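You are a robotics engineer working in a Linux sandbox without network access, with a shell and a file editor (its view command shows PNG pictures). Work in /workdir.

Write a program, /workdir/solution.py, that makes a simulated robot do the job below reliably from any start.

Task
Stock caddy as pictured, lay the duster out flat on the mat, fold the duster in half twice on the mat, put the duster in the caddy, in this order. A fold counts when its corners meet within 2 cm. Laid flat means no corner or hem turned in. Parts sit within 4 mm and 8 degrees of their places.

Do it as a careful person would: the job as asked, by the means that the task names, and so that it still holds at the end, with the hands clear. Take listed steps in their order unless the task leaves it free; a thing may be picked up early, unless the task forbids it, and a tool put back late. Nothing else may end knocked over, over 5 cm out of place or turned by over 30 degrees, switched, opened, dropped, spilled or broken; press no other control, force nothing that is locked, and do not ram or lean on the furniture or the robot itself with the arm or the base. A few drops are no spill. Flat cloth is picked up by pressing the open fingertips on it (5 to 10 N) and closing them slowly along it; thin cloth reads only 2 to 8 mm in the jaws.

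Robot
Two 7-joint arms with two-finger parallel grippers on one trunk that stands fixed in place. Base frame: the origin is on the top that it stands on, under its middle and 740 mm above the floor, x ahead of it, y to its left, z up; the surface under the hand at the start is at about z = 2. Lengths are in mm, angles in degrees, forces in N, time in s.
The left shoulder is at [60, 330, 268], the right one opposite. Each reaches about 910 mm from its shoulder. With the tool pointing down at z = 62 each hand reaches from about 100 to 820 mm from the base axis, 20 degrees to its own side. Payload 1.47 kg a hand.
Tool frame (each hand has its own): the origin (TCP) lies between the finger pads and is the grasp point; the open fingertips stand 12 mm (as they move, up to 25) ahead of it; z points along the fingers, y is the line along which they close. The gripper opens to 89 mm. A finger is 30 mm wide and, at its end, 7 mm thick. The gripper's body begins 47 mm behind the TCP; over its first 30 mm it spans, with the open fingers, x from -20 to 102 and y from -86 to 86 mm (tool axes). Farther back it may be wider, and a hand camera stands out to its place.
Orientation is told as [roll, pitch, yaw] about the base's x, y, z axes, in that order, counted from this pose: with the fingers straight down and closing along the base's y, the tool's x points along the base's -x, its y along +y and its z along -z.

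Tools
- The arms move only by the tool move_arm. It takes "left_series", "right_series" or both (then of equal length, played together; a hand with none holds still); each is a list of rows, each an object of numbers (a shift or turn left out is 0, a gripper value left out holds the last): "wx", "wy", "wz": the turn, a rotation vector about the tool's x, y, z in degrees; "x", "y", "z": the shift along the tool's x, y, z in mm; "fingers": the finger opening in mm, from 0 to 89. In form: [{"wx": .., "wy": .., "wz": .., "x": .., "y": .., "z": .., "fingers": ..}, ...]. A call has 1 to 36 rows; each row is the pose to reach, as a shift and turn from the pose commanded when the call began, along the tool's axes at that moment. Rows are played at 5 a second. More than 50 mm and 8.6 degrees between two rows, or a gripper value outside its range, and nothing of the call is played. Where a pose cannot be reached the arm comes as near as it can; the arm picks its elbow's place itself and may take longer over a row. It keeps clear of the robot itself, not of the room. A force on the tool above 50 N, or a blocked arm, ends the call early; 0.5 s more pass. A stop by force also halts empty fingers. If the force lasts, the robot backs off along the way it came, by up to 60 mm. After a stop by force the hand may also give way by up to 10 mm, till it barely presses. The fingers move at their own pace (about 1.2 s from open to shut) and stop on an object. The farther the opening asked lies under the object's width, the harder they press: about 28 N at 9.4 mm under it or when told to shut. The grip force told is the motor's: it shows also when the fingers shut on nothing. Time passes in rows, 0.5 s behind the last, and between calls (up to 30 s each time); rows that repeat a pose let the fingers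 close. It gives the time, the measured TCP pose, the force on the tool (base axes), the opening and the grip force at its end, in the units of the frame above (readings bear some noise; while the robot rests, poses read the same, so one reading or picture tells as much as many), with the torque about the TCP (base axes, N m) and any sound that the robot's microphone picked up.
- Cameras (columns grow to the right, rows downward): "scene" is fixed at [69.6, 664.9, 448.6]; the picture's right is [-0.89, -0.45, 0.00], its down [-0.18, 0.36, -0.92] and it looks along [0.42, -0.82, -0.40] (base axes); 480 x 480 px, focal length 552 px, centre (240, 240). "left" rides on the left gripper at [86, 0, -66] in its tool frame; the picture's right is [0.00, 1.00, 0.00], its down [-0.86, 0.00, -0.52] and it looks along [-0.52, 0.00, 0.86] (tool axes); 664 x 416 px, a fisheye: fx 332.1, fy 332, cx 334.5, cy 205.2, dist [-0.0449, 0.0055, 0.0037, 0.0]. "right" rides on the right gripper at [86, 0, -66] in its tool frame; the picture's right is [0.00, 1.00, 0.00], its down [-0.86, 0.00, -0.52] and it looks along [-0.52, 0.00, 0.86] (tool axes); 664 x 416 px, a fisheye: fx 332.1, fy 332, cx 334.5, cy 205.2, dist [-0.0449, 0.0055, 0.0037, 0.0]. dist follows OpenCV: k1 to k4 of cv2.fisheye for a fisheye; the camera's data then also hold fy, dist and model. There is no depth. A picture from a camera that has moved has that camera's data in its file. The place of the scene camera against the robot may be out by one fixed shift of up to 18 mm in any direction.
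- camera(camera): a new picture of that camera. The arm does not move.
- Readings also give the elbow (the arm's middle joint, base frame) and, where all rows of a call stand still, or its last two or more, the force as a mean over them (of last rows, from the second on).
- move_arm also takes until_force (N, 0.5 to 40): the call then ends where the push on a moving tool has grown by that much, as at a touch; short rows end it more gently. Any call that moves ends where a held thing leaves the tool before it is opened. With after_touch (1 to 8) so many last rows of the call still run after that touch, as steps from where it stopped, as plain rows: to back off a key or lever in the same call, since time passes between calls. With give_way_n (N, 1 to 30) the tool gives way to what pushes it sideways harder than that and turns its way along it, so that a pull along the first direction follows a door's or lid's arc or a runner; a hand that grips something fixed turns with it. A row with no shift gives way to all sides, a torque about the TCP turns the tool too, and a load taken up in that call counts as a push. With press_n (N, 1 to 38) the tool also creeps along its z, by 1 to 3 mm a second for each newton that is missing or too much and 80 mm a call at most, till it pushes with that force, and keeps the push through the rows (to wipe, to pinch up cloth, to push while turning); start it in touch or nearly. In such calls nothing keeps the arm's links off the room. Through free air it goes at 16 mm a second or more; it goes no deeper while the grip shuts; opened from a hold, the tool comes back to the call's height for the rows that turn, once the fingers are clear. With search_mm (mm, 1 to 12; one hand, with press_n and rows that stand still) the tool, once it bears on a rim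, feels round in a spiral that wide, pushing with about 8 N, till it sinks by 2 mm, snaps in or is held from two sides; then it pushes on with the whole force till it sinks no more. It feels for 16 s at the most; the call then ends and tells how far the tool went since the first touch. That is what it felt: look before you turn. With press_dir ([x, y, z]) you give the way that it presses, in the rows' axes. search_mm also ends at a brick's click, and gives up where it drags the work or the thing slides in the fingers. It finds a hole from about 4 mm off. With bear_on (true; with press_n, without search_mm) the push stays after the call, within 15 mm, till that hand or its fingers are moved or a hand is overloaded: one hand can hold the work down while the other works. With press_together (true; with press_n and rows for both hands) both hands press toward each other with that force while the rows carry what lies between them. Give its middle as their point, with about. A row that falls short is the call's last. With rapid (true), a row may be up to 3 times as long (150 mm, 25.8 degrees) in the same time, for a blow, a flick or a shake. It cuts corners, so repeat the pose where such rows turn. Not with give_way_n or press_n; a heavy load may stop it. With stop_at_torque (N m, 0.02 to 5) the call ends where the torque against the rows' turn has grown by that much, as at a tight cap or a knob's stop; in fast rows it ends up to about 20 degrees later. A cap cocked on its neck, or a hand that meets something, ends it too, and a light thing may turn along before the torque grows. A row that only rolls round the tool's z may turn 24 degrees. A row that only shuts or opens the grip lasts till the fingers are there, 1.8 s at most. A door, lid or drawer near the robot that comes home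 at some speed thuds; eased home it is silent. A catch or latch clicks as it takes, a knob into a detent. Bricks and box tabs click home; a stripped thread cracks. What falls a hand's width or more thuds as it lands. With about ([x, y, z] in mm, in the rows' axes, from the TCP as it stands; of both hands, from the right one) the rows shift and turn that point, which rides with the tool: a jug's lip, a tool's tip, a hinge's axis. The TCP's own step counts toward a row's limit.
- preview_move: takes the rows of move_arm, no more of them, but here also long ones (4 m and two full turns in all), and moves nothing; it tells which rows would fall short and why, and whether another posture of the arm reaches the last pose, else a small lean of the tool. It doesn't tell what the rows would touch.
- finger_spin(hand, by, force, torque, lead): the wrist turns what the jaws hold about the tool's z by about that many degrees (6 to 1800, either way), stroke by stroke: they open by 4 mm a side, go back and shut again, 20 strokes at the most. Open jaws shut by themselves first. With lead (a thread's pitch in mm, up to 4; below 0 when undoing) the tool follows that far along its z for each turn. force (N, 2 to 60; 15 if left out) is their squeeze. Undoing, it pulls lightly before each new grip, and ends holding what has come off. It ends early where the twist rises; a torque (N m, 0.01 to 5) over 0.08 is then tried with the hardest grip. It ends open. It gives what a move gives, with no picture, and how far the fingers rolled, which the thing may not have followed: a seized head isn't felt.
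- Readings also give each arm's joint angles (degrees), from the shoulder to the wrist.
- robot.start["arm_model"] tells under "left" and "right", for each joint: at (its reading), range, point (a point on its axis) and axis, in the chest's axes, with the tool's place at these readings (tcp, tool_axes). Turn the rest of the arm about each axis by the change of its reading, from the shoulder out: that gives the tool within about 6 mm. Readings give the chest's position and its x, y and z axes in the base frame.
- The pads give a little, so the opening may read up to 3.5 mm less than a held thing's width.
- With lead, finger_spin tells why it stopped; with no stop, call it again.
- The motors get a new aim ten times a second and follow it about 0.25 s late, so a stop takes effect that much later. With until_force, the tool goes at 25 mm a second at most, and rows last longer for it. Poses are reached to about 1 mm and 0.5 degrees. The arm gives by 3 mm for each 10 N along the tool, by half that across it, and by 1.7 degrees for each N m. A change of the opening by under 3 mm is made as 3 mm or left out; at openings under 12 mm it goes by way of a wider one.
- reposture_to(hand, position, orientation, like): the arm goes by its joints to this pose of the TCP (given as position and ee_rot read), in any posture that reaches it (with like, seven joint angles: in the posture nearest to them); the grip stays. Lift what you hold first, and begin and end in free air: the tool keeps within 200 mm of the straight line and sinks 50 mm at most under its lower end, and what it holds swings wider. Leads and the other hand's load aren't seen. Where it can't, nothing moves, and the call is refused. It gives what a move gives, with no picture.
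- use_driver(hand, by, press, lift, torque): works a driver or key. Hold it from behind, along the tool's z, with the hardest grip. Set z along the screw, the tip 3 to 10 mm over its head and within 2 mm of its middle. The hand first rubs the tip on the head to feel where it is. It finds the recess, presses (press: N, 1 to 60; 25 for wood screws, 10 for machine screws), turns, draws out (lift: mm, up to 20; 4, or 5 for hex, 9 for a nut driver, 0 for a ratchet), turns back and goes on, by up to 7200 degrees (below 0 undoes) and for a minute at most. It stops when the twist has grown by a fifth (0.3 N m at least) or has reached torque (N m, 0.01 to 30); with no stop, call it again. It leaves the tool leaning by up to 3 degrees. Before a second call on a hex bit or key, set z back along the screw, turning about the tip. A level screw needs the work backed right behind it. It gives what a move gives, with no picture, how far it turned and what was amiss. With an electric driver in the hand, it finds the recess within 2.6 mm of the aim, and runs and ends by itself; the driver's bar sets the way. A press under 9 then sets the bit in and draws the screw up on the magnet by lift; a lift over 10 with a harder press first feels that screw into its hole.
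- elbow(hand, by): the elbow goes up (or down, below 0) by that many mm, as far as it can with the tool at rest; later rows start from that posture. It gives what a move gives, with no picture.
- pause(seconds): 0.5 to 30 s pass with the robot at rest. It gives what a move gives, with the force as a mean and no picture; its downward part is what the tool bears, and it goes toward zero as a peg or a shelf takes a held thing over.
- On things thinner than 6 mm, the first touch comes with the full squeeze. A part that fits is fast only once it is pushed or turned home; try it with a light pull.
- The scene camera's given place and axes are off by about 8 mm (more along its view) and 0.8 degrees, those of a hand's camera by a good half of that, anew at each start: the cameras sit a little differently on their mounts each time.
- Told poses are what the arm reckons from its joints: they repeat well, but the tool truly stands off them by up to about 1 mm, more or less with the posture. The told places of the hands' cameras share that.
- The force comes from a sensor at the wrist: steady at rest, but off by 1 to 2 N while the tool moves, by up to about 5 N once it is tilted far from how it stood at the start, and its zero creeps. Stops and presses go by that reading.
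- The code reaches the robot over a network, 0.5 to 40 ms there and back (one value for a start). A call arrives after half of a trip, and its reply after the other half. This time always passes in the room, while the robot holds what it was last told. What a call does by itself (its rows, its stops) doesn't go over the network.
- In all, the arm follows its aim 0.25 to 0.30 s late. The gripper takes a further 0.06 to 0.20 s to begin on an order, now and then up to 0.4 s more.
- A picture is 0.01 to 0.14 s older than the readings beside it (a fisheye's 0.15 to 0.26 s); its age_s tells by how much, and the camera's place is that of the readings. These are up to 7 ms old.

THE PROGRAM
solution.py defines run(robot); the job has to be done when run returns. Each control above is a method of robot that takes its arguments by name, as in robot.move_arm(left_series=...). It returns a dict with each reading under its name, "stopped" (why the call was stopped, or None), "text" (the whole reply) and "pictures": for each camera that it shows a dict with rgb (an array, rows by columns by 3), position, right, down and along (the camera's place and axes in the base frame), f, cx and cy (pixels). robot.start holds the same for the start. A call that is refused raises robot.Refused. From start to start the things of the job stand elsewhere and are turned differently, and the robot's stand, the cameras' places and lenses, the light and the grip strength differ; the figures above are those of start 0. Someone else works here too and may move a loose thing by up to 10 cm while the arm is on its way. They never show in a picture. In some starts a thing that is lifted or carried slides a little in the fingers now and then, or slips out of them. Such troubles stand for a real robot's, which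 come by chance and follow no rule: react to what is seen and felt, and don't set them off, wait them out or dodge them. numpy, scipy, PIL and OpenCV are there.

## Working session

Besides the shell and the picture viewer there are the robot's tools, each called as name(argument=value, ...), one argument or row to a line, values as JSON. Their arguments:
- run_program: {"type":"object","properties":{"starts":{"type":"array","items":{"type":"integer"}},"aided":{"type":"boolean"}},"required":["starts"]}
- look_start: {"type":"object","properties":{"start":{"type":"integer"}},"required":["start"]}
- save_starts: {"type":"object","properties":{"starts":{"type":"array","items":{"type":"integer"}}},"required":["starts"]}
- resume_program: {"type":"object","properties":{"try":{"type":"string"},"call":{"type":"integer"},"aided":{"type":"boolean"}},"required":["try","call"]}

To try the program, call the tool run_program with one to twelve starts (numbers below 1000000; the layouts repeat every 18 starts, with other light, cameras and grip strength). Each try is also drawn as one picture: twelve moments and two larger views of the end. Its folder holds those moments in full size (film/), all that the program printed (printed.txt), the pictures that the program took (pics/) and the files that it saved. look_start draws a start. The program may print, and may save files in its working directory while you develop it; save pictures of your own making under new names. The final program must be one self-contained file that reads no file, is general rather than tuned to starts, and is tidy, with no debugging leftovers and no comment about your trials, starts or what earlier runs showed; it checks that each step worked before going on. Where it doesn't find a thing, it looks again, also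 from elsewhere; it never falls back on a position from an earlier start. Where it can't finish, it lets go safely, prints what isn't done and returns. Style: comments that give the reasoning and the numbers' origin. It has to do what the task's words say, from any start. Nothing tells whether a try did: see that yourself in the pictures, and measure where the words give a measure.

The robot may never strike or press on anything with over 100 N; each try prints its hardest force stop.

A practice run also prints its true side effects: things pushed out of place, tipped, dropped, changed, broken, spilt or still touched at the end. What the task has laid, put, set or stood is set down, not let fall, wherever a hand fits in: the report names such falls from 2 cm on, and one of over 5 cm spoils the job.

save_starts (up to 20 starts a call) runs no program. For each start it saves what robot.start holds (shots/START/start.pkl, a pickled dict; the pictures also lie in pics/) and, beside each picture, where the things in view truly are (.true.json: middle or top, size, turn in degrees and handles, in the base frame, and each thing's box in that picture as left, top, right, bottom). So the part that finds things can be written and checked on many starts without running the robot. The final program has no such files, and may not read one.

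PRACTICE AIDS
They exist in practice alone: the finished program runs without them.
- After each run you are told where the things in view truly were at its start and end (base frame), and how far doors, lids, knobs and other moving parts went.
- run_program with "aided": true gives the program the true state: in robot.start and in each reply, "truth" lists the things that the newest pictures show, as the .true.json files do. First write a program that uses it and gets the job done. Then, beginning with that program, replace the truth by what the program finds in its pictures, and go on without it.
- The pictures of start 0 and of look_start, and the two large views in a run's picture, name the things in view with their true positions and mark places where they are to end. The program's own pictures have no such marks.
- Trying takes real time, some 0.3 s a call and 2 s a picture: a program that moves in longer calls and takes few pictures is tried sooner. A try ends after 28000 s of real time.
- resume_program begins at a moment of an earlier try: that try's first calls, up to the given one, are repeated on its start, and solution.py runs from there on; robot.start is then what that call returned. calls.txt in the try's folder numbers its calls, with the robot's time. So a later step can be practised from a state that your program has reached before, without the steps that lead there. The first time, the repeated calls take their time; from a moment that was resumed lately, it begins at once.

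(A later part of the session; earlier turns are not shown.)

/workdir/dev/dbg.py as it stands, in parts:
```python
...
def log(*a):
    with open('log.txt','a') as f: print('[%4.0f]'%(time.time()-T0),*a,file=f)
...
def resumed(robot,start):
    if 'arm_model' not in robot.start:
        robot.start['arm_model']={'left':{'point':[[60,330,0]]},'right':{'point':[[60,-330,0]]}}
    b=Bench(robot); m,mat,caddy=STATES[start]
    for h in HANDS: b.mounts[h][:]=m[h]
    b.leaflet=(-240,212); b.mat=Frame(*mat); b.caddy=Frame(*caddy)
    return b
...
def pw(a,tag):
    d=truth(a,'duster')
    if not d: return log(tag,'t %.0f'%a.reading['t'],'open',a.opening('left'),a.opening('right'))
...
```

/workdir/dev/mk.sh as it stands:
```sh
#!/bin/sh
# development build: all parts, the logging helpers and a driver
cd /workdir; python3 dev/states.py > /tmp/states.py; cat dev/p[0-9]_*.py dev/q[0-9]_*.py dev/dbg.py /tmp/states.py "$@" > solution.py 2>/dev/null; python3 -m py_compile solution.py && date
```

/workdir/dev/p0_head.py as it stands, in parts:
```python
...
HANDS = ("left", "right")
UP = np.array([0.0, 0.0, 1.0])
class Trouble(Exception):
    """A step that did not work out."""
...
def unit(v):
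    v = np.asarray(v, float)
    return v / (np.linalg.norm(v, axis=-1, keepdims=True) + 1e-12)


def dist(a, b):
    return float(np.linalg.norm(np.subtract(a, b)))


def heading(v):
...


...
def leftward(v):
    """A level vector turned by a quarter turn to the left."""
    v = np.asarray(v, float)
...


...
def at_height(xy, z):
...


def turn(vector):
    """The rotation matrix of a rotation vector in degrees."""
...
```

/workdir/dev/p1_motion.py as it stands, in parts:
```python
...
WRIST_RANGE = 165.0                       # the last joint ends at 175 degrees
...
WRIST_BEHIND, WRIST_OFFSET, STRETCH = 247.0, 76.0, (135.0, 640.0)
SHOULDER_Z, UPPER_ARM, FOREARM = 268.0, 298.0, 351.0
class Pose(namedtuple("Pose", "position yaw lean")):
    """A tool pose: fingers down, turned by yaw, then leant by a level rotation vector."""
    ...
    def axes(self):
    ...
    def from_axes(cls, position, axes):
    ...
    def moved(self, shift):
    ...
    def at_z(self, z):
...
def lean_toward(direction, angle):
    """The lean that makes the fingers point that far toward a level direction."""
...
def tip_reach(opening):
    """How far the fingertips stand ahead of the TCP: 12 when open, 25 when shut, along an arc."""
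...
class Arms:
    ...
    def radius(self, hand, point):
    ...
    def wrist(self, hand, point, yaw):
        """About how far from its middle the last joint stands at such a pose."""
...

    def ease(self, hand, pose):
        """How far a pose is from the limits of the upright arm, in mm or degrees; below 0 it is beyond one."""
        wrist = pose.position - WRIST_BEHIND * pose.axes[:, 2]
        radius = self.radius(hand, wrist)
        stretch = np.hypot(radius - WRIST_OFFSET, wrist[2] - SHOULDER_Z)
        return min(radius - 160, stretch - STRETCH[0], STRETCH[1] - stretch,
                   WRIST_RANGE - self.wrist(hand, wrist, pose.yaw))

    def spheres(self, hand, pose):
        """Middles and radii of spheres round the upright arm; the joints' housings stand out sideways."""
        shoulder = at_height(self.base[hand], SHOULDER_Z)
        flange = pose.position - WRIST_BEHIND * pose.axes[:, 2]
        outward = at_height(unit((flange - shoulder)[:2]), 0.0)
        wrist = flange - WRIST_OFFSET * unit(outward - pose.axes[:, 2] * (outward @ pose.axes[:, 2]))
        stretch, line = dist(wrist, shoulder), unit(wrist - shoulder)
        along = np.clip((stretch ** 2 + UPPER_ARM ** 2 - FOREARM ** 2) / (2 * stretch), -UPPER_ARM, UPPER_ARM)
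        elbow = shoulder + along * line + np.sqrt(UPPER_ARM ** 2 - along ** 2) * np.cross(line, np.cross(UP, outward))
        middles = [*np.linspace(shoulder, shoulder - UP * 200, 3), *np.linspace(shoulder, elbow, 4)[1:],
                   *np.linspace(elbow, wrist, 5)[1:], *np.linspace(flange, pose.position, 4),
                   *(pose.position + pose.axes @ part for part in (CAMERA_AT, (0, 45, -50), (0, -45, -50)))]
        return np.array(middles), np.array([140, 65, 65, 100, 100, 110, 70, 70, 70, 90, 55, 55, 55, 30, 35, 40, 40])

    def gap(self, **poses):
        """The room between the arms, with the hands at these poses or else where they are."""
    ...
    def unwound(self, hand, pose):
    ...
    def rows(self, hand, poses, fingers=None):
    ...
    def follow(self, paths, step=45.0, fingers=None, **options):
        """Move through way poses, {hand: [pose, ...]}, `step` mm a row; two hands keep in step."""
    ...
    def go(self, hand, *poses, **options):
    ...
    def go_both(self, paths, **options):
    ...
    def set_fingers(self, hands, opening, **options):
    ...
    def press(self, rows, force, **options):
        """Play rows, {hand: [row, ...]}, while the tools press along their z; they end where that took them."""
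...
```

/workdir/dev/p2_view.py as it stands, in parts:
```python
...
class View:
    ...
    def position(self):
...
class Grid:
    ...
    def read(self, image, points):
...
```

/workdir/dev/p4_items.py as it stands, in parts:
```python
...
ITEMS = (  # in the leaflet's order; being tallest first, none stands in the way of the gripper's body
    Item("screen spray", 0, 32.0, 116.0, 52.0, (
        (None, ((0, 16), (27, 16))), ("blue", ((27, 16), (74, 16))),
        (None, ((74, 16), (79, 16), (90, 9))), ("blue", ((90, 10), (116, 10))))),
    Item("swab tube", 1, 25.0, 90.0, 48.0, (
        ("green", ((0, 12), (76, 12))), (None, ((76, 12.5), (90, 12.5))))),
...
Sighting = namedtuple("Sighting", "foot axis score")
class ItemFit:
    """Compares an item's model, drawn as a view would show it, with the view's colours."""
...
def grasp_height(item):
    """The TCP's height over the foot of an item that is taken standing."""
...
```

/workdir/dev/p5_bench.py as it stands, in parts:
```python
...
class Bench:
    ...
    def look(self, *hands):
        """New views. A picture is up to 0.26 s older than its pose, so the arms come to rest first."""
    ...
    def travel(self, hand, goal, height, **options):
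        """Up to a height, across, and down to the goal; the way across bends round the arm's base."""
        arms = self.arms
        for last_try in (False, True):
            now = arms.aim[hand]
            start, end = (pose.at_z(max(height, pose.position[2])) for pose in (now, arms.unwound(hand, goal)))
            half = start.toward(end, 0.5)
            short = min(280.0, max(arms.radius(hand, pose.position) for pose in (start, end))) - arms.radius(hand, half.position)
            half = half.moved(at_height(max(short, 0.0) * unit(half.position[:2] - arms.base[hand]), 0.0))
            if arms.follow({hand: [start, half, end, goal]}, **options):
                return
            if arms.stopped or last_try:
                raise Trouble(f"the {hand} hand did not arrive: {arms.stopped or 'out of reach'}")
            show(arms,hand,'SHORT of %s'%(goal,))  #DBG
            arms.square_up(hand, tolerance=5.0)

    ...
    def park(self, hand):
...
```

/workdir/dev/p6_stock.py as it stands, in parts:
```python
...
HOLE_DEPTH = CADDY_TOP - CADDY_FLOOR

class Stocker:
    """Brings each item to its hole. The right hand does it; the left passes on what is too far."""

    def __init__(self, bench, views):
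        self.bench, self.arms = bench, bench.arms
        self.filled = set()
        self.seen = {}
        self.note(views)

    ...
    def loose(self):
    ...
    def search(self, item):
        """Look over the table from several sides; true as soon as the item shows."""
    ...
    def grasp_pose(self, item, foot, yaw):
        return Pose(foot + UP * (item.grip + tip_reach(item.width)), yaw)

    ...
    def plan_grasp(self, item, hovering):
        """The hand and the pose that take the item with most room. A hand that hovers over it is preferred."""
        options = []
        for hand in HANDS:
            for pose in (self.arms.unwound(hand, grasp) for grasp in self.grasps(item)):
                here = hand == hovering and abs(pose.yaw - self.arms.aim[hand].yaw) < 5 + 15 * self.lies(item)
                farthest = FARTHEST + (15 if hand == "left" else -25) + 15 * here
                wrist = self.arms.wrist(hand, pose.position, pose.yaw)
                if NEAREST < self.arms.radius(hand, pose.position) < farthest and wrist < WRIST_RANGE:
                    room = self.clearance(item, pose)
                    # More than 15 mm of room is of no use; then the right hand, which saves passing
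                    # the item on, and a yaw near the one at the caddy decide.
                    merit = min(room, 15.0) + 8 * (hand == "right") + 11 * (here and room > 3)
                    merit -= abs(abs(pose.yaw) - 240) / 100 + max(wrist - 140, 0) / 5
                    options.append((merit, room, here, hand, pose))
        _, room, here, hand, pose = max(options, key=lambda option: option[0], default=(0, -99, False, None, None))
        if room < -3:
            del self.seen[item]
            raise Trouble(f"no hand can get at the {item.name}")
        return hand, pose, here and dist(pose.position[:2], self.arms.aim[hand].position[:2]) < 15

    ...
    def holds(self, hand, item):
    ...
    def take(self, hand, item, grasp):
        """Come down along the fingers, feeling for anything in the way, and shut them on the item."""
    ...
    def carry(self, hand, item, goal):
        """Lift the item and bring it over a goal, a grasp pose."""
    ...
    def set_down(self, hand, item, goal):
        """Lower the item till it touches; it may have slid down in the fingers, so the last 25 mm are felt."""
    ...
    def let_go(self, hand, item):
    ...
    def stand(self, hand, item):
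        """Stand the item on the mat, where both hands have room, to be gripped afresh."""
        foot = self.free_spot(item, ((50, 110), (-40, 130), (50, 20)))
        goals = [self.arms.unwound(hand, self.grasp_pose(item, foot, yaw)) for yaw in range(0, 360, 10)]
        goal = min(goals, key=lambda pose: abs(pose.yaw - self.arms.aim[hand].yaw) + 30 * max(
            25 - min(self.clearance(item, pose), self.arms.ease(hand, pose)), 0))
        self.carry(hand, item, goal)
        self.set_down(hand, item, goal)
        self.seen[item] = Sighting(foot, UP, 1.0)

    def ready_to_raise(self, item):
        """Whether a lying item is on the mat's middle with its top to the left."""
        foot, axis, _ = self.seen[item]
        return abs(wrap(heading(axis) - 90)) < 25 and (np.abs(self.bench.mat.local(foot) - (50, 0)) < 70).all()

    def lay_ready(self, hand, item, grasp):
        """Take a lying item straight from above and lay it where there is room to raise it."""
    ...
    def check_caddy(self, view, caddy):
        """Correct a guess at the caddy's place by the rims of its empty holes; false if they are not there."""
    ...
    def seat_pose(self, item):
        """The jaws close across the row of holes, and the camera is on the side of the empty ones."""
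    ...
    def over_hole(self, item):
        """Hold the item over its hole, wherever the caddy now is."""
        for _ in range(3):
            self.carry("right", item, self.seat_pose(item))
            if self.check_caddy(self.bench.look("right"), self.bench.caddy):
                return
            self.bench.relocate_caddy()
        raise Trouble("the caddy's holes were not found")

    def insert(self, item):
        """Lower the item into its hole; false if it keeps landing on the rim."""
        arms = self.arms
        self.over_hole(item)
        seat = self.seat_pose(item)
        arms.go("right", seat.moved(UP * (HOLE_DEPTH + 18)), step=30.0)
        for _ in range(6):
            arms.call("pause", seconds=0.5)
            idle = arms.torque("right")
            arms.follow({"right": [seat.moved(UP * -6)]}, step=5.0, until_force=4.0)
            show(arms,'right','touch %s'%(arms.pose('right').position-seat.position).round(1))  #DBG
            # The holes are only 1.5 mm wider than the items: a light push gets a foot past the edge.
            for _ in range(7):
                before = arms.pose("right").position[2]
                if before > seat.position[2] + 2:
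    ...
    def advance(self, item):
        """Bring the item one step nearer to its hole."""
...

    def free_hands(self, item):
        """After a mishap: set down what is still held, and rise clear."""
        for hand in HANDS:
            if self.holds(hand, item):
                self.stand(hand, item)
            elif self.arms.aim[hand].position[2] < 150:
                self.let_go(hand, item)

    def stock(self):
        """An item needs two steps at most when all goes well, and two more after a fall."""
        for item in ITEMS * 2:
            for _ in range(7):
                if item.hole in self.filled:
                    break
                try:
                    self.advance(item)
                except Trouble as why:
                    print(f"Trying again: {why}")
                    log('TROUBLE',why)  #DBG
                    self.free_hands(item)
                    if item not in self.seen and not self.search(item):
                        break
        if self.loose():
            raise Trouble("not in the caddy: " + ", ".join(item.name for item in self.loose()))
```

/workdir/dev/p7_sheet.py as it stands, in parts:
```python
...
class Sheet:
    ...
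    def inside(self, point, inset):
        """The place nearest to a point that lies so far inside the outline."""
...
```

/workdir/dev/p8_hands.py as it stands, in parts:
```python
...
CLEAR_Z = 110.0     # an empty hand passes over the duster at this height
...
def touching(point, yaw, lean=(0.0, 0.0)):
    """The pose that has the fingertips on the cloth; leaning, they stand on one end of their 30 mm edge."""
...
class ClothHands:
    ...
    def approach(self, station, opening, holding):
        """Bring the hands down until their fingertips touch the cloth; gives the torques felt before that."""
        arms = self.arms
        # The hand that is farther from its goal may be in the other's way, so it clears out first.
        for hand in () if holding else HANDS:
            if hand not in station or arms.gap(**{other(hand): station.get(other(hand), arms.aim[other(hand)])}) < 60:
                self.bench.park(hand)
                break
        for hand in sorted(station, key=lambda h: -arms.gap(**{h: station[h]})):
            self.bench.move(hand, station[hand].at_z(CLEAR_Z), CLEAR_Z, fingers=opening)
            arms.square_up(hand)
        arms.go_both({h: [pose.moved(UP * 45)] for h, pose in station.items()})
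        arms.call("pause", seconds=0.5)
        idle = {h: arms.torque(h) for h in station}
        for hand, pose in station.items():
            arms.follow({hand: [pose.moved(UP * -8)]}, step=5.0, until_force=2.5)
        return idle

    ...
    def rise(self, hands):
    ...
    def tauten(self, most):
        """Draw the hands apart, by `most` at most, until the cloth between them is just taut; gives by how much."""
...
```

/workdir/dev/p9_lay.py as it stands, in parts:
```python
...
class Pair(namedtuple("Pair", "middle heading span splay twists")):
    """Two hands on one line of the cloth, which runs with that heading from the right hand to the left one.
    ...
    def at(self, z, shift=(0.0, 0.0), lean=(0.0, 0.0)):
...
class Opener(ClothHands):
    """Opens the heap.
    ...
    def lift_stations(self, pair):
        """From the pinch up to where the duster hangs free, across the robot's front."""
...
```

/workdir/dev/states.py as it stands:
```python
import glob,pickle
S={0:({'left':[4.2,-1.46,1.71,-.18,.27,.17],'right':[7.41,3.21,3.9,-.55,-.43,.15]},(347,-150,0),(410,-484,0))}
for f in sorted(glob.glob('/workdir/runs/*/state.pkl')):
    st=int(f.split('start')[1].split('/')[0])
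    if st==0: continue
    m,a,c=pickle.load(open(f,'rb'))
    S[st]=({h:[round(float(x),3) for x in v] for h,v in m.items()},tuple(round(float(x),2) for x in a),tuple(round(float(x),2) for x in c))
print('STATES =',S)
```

```bash
cd /workdir; python3 - <<'E'
s=open('/workdir/dev/p6_stock.py').read()
s=s.replace("return Pose(foot + UP * (item.grip + tip_reach(item.width)), yaw)","return Pose(foot + UP * grasp_height(item), yaw)")
s=s.replace('''        self.carry(hand, item, goal)
        self.set_down(hand, item, goal)
        self.seen[item] = Sighting(foot, UP, 1.0)

    def ready''','''        self.carry(hand, item, goal)
        # If it has turned in the jaws, the hand leans so that the item stands upright all the same.
        tool = self.arms.aim[hand]
        held = ItemFit(self.bench.look(hand), item).held(tool)
        upright = turn(np.degrees(np.arccos(min(held.axis[2], 1.0))) * unit(np.cross(held.axis, UP)))
        log('stand',item.name,held)  #DBG
        self.set_down(hand, item, Pose.from_axes(foot + upright @ (tool.position - held.foot), upright @ tool.axes))
        self.seen[item] = Sighting(foot, UP, 1.0)

    def ready''')
s=s.replace('''        """Hold the item over its hole, wherever the caddy now is."""
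        for _ in range(3):
            self.carry("right", item, self.seat_pose(item))
            if self.check_caddy(self.bench.look("right"), self.bench.caddy):
                return
''','''        """Hold the item over its hole, wherever the caddy now is; gives the view from there."""
        for _ in range(3):
            self.carry("right", item, self.seat_pose(item))
            view = self.bench.look("right")
            if self.check_caddy(view, self.bench.caddy):
                return view
''')
s=s.replace('''        """Lower the item into its hole; false if it keeps landing on the rim."""
        arms = self.arms
        self.over_hole(item)
        seat = self.seat_pose(item)
        arms.go("right", seat.moved(UP * (HOLE_DEPTH + 18)), step=30.0)
''','''        """Lower the item into its hole; false if it has shifted in the jaws or keeps landing on the rim."""
        arms = self.arms
        held = ItemFit(self.over_hole(item), item).held(arms.aim["right"])
        if dist(held.foot, arms.aim["right"].position - UP * grasp_height(item)) > 5:
            log('SHIFTED',item.name,held)  #DBG
            return False
        seat = self.seat_pose(item)
        # The last 50 mm over the rim are felt, since a slide straight down hardly shows on some items.
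        arms.go("right", seat.moved(UP * (HOLE_DEPTH + 50)), step=30.0)
''')
a=s.index('    def free_hands(self')
s=s[:a]+'''    def free_hands(self, item):
        """After a mishap: set down what is still held, and rise clear."""
        for hand in HANDS:
            now = self.arms.aim[hand]
            if self.holds(hand, item):
                try:
                    self.stand(hand, item)
                except Trouble:
                    self.set_down(hand, item, self.arms.aim[hand].at_z(grasp_height(item)))
            elif now.position[2] < 150:
                self.let_go(hand, item)

    def stock(self):
        """An item needs two steps at most when all goes well, and two more after a fall."""
        for item in ITEMS * 3:
            for _ in range(7):
                if item.hole in self.filled:
                    break
                try:
                    self.advance(item)
                except HemmedIn as why:
                    print(f"Taking the others first: {why}")
                    break
                except Trouble as why:
                    print(f"Trying again: {why}")
                    log('TROUBLE',why)  #DBG
                    self.free_hands(item)
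                    if item not in self.seen and not self.search(item):
                        break
        if self.loose():
            raise Trouble("not in the caddy: " + ", ".join(item.name for item in self.loose()))


'''
s=s.replace('''            del self.seen[item]
            raise Trouble(f"no hand can get at the {item.name}")''','''            raise HemmedIn(f"no hand can get at the {item.name}")''')
s=s.replace('''class Stocker:''','''class HemmedIn(Trouble):
    """An item has too little room round it."""


class Stocker:''')
open('/workdir/dev/p6_stock.py','w').write(s)

s=open('/workdir/dev/p1_motion.py').read()
a=s.index('    def ease(self'); b=s.index('    def spheres(self')
s=s[:a]+'''    def stretch(self, hand, pose):
        """How far the upright arm's sixth joint is from its shoulder."""
        flange = pose.position - WRIST_BEHIND * pose.axes[:, 2]
        return float(np.hypot(self.radius(hand, flange) - WRIST_OFFSET, flange[2] - SHOULDER_Z))

    def ease(self, hand, pose):
        """How far a pose is from the limits of the upright arm, in mm or degrees; below 0 it is beyond one."""
        flange, stretch = pose.position - WRIST_BEHIND * pose.axes[:, 2], self.stretch(hand, pose)
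        return min(self.radius(hand, flange) - 160, stretch - STRETCH[0], STRETCH[1] - stretch,
                   WRIST_RANGE - self.wrist(hand, flange, pose.yaw))

    def drawn_in(self, hand, pose):
        """The pose, moved toward the arm's base as far as it takes to reach it at its height."""
        inward = at_height(unit(self.base[hand] - pose.position[:2]), 0.0)
        while self.stretch(hand, pose) > STRETCH[1] and self.radius(hand, pose.position) > 400:
            pose = pose.moved(3 * inward)
        return pose

'''+s[b:]
open('/workdir/dev/p1_motion.py','w').write(s)

s=open('/workdir/dev/p5_bench.py').read()
s=s.replace('''            start, end = (pose.at_z(max(height, pose.position[2])) for pose in (now, arms.unwound(hand, goal)))
''','''            start, end = (arms.drawn_in(hand, pose.at_z(max(height, pose.position[2])))
                          for pose in (now, arms.unwound(hand, goal)))
''')
s=s.replace('''            if arms.follow({hand: [start, half, end, goal]}, **options):''','''            # At full stretch the hand first rises as straight as it can, and comes down the same way.
            up, down = (arms.drawn_in(hand, low.at_z((low.position[2] + high.position[2]) / 2))
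                        for low, high in ((now, start), (goal, end)))
            if arms.follow({hand: [up, start, half, end, down, goal]}, **options):''')
open('/workdir/dev/p5_bench.py','w').write(s)

s=open('/workdir/dev/p8_hands.py').read()
a=s.index("        # The hand that is farther from its goal may be"); b=s.index("        for hand in sorted(station")
s=s[:a]+'''        if not holding:
            for hand in set(HANDS) - set(station):
                self.bench.park(hand)
            # Each hand may stand where the other has to go; then one clears out first.
            if len(station) == 2 and max(arms.gap(**{h: station[h].at_z(CLEAR_Z)}) for h in HANDS) < 60:
                self.bench.park("left")
'''+s[b:]
open('/workdir/dev/p8_hands.py','w').write(s)
E
grep -n "max(max(" -B6 -A12 dev/p1_motion.py | head -40; grep -n "level\|TRAIL\|TROUBLE" runs/049_start10/log.txt | sed -n 1,14p | cut -c1-200
```

```text
162-
163-    def follow(self, paths, step=45.0, fingers=None, **options):
164-        """Move through way poses, {hand: [pose, ...]}, `step` mm a row; two hands keep in step."""
165-        tracks = {h: [self.aim[h]] for h in paths}
166-        for goals in zip(*paths.values()):
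167-            legs = {h: (tracks[h][-1], self.unwound(h, goal)) for h, goal in zip(paths, goals)}
168:            count = int(np.ceil(max(max(
169-                dist(a.position, b.position) / step,
170-                np.hypot(b.yaw - a.yaw, dist(a.lean, b.lean) * 1.1) / ROW_TURN, 0.01)
171-                for a, b in legs.values())))
172-            for h, (a, b) in legs.items():
173-                tracks[h] += [a.toward(b, k / count) for k in range(1, count + 1)]
174-        tracks = {h: track[1:] for h, track in tracks.items()}
175-        while True:
176-            # A call has 36 rows at most, and its turn must stay under half a revolution.
177-            count = min(36, *(len(track) for track in tracks.values()))
178-            while any(abs(track[count - 1].yaw - track[0].yaw) > 150 for track in tracks.values()):
179-                count -= 1
180-            series = {h + "_series": self.rows(h, track[:count], fingers) for h, track in tracks.items()}
13:[ 108] TROUBLE the left hand did not arrive: stopped in row 12 (left hand): the held thing left the tool; the commanded pose is now the measured one
16:[ 120] TROUBLE no hand can get at the swab tube
18:[ 126] TROUBLE no hand can get at the swab tube
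20:[ 131] TROUBLE no hand can get at the swab tube
24:[ 137] TROUBLE no hand can get at the swab tube
28:[ 143] TROUBLE no hand can get at the swab tube
31:[ 149] TROUBLE no hand can get at the swab tube
83:[ 445] TRAIL [{'left': ([312, 203, 28], 204)}, {'left': ([560, 155, 33], 180)}]
84:[ 464]   level l-0.2
86:[ 516] TROUBLE left hand did not arrive: stopped in row 13 (right hand): the force on the tool passed its limit at 54 N (the readings are from after the stop) (hand on the other arm); the commanded
93:[ 610]   level l0.3 r-1.1 l-0.2 r-1.3 l-0.1 r-1.2 l-0.1 r-0.3
105:[ 808]   level l-1.2 r0.5 l-0.9 r0.1 l-0.4 r0.2
116:[ 924]   level l-0.6 r-1.0 l0.3 r-0.5
126:[1046]   level l-1.0 r-0.4 l0.3 r-0.8 l0.1 r-0.5
```

```bash
cd /workdir; grep -n "camera" runs/049_start11/calls.txt | tail -4; cat >> dev/p8_hands.py <<'E'
    def slide(self, station, shifts, force=3.0):
        """Press the shut fingertips on the cloth and draw it over the table, {hand: shift}."""
        arms = self.arms
        self.approach(station, 0.0, ())
        arms.press({h: [{"z": 0.0}] * 2 for h in station}, force)
        count = int(max(np.linalg.norm(shift) for shift in shifts.values()) // 12) + 1
        shares = [*np.arange(1, count + 1) / count, 1.0]
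        arms.press({h: arms.rows(h, [arms.aim[h].moved(at_height(shifts[h], 0.0) * share) for share in shares])
                    for h in station}, force)
        pw(arms,'slid %s'%arms.stopped)  #DBG
        self.rise(station)

E
cat > dev/d3.py <<'E'
def lay_to(f,sheet,way,inset=22):
    """pinch the two corners of the hem on that side and bring them to z=32 at the lay's end"""
    a=f.arms; cs=sorted(sheet.corners[:4],key=lambda c:-way*c.point[0])[:2]; cs.sort(key=lambda c:c.point[1])
    line=unit(cs[1].point-cs[0].point); inn=way*leftward(line)
    p=[cs[0].point+22*line+inset*inn,cs[1].point-22*line+inset*inn]
    pair=Pair((p[0]+p[1])/2,heading(line),dist(*p),0,{'left':0.,'right':0.})
    st=f.lift_stations(pair); f.take(st[0],sheet.middle); f.carry(st[1:]); span=pair.span-14; span+=f.tauten(40)
    P=Pair(np.array([470. if way>0 else 190.,-60]),90.,span,0,pair.twists)
    f.carry([P.at(300,(-way*250,0)),P.at(262,(-way*245,0))]); f.carry([P.at(32,(-way*10,0)),P.at(32,(way*14,0))])
    return P
def drive(robot):
    b=resumed(robot,11); a=b.arms; f=Opener(b)
    s=f.look(np.array([280.,-19]))
    c=min(s.corners[:4],key=lambda c:c.point[1]-c.point[0]); p=s.inside(c.point,25)
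    f.slide({'right':touching(p,-180)},{'right':np.array([85.,-100])})
    s=f.look(np.array([350.,-110]))
    for k,way in enumerate((-1,1,-1)):
        P=lay_to(f,s,way,(22,22,45)[k]); fw=lean_toward((way,0),(20,0,15)[k])
        f.carry([P.at(30,(way*14,0),fw)],step=8); pw(a,'over'); b.look('left')
        f.carry([P.at(19,(way*12,0),fw),P.at(12,(way*2,0),fw)],step=4); pw(a,'down'); b.look('left')
        a.set_fingers(HANDS,30); pw(a,'open'); b.look('left')
        if k:
            a.go_both({h:[p] for h,p in P.at(7,(way*2,0)).items()},step=4); a.press({h:[{'z':0.}]*3 for h in HANDS},3.); pw(a,'pressed'); 
            a.press({h:a.rows(h,[a.aim[h].moved([way*x,0,0]) for x in (7,14,21,21)],44) for h in HANDS},3.); pw(a,'spread'); b.look('left')
        f.rise(HANDS)
        s=f.look(P.middle-[way*120,0])
E
sh dev/mk.sh dev/d3.py
```

```text
202:202 375.4 s camera
229:229 441.5 s camera
259:259 497.5 s camera
283:283 546.4 s camera
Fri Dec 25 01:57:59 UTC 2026
```

resume_program(
  try="049_start11",
  call=229,
  aided=true,
)

```text
start 11: the program ran to its end; ended at 683 s after 134 calls; force stops 0; side effects: none; picture: runs/051_start11/film.png
truly, at the start (base frame, mm): screen spray middle [361.0, 156.0, 58.0], turned 170.0 degrees; swab tube middle [501.0, 218.0, 45.0], turned -132.0 degrees; air blower middle [475.0, 103.0, 54.0], turned -172.0 degrees; keyboard brush middle [462.0, 329.0, 48.0], turned 70.0 degrees; putty pot middle [610.0, 136.0, 30.0], turned -42.0 degrees; duster middle [212.0, 166.0, 19.0], its own corners [[318.0, 201.0, 17.0], [274.0, 137.0, 19.0], [102.0, 106.0, 1.0], [194.0, 235.0, 1.0]], 24% lying open; mat top [347.0, -150.0, 2.0], turned -90.0 degrees; caddy top [288.0, -475.0, 4.0], turned -90.0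 degrees; leaflet middle [637.0, -175.0, 133.0], turned -89.0 degrees; red t-shirt middle [348.0, 587.0, 30.0], its own corners (two of the hem, then the upper outer ends) [[313.0, 598.0, 2.0], [323.0, 656.0, 2.0], [304.0, 619.0, 23.0], [383.0, 587.0, 2.0]], the middle of its top edge [381.0, 651.0, 2.0], 21% lying open
truly, at the end (base frame, mm): screen spray middle [415.0, -386.0, 62.0], turned 136.0 degrees; swab tube middle [414.0, -429.0, 49.0], turned -157.0 degrees; air blower middle [415.0, -479.0, 58.0], turned 119.0 degrees; keyboard brush middle [413.0, -526.0, 52.0], turned 40.0 degrees; putty pot middle [414.0, -568.0, 34.0], turned -69.0 degrees; duster middle [244.0, -57.0, 6.0], its own corners [[179.0, 81.0, 2.0], [364.0, 80.0, 3.0], [365.0, -194.0, 2.0], [179.0, -195.0, 6.0]], 75% lying open; mat top [347.0, -150.0, 2.0], turned -90.0 degrees; caddy top [288.0, -475.0, 4.0], turned -90.0 degrees; caddy middle [317.0, -475.0, 15.0], turned -90.0 degrees; leaflet middle [637.0, -175.0, 133.0], turned -89.0 degrees; black plug middle [339.0, -779.0, 6.0], turned -90.0 degrees
```

```bash
cd /workdir; R=$(ls -d runs/* | tail -1); grep -vE "level|squared|^.{7}    \[" $R/log.txt | cut -c1-190; ls $R/pics/*.png | wc -l; python3 - <<'E'
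import glob,cv2,numpy as np
R=sorted(glob.glob('runs/*'))[-1]; fs=sorted(glob.glob(R+'/pics/*left.png'))[1:]
ims=[]
for f in fs:
    im=cv2.imread(f)[60:416,150:520].copy(); cv2.putText(im,f[-12:-4],(3,14),0,.5,(0,0,255),1); ims.append(im)
ims+=[ims[0]*0]*(-len(ims)%5)
cv2.imwrite('v/a.png',cv2.resize(np.vstack([np.hstack(ims[k:k+5]) for k in range(0,len(ims),5)]),None,fx=.85,fy=.85))
E
```

```text
[ 810] LOOK 0.84 t 444 [[184,123,1],[403,116,2],[404,-152,5],[183,-151,2]] AB 274 DC 268 AD 219 BC 221 AC 352 BD 346 top 13 0.87 open 88.9 40.0
[ 839] slid None t 463 [[265,32,2],[487,21,3],[489,-252,3],[265,-242,2]] AB 274 DC 273 AD 222 BC 224 AC 362 BD 344 top 15 0.88 open 88.9 0.0
[ 851] LOOK 0.84 t 473 [[265,32,2],[487,21,3],[486,-252,4],[264,-242,2]] AB 274 DC 273 AD 222 BC 222 AC 360 BD 345 top 15 0.88 open 88.9 0.0
[ 933] pinched [4.7, 1.4] t 504 [[278,27,2],[475,16,4],[466,-256,4],[274,-240,2]] AB 267 DC 272 AD 197 BC 193 AC 340 BD 325 top 18 0.81 open 3.2 1.4
[ 941] released t 506 [[278,27,2],[474,17,4],[465,-254,4],[269,-238,3]] AB 265 DC 271 AD 196 BC 197 AC 338 BD 327 top 18 0.81 open 2.2 39.6
[ 998] pinched [10.1] t 523 [[278,27,2],[473,15,4],[455,-258,4],[269,-235,16]] AB 263 DC 274 AD 195 BC 188 AC 335 BD 323 top 23 0.78 open 2.2 10.1
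[1025]   taut 217 + 18 of 40 tension 0.1 (0.1) True
[1030]   taut 217 + 21 of 40 tension 1.7 (0.1) True
[1059] over t 540 [[186,79,9],[371,56,2],[304,-205,2],[180,-184,39]] AB 265 DC 269 AD 187 BC 131 AC 308 BD 309 top 44 0.68 open 2.2 3.6
[1072] down t 543 [[198,72,1],[371,56,2],[304,-205,2],[192,-184,22]] AB 257 DC 269 AD 174 BC 116 AC 297 BD 300 top 27 0.64 open 2.2 3.6
[1081] open t 545 [[191,75,1],[371,57,2],[304,-205,2],[184,-191,17]] AB 267 DC 270 AD 181 BC 122 AC 302 BD 311 top 31 0.67 open 29.9 29.5
[1097] LOOK 0.65 t 555 [[189,76,2],[371,57,2],[304,-205,2],[186,-195,12]] AB 271 DC 270 AD 183 BC 119 AC 304 BD 313 top 32 0.69 open 88.9 29.5
[1160] pinched [4.0, 5.8] t 583 [[189,74,3],[362,56,1],[305,-199,2],[183,-195,15]] AB 269 DC 261 AD 174 BC 123 AC 297 BD 309 top 26 0.67 open 2.5 2.5
[1183]   taut 209 + 26 of 40 tension 1.1 (-0.1) True
[1206] over t 596 [[266,59,1],[492,79,18],[468,-190,2],[308,-210,2]] AB 272 DC 271 AD 228 BC 161 AC 321 BD 343 top 41 0.78 open 2.5 2.5
[1218] down t 599 [[265,59,1],[483,78,2],[455,-189,2],[308,-210,2]] AB 272 DC 268 AD 219 BC 148 AC 312 BD 337 top 25 0.76 open 2.5 2.5
[1227] open t 601 [[265,59,1],[492,78,2],[456,-188,2],[308,-210,2]] AB 272 DC 268 AD 228 BC 150 AC 312 BD 342 top 28 0.78 open 30.2 30.2
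[1237] pressed t 605 [[265,59,1],[492,78,1],[457,-188,2],[308,-210,2]] AB 272 DC 268 AD 228 BC 151 AC 313 BD 342 top 28 0.78 open 30.2 30.2
[1240] spread t 606 [[280,68,1],[517,77,1],[472,-188,2],[299,-206,2]] AB 275 DC 269 AD 237 BC 174 AC 320 BD 357 top 27 0.8 open 43.6 44.6
[1257] LOOK 0.78 t 616 [[280,68,1],[518,76,2],[471,-188,2],[299,-206,2]] AB 275 DC 268 AD 238 BC 173 AC 319 BD 357 top 28 0.81 open 88.9 44.3
[1322] pinched [5.0, 3.2] t 646 [[286,68,1],[517,78,2],[472,-188,2],[309,-206,3]] AB 275 DC 270 AD 231 BC 164 AC 316 BD 352 top 25 0.76 open 2.5 2.5
[1344]   taut 212 + 21 of 40 tension 0.4 (0.0) True
[1349]   taut 212 + 22 of 40 tension 2.1 (0.0) True
[1375] over t 662 [[182,82,1],[367,79,3],[357,-192,2],[185,-195,5]] AB 277 DC 271 AD 185 BC 172 AC 325 BD 329 top 43 0.73 open 2.5 2.5
[1386] down t 665 [[188,80,1],[367,79,3],[365,-194,2],[183,-195,2]] AB 275 DC 273 AD 179 BC 182 AC 326 BD 330 top 24 0.72 open 2.5 2.5
[1395] open t 668 [[188,80,2],[367,79,3],[365,-194,2],[183,-195,2]] AB 275 DC 273 AD 179 BC 182 AC 326 BD 330 top 30 0.75 open 30.2 30.2
[1406] pressed t 671 [[187,81,2],[367,79,3],[365,-194,2],[184,-195,4]] AB 276 DC 273 AD 180 BC 181 AC 328 BD 329 top 24 0.75 open 30.2 30.2
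[1410] spread t 672 [[178,81,2],[364,80,3],[365,-194,2],[179,-195,6]] AB 276 DC 274 AD 186 BC 186 AC 333 BD 331 top 28 0.75 open 44.3 43.6
[1425] LOOK 0.72 t 683 [[179,81,2],[364,80,3],[365,-194,2],[179,-195,6]] AB 276 DC 274 AD 185 BC 186 AC 332 BD 331 top 28 0.75 open 88.9 43.6
17
```

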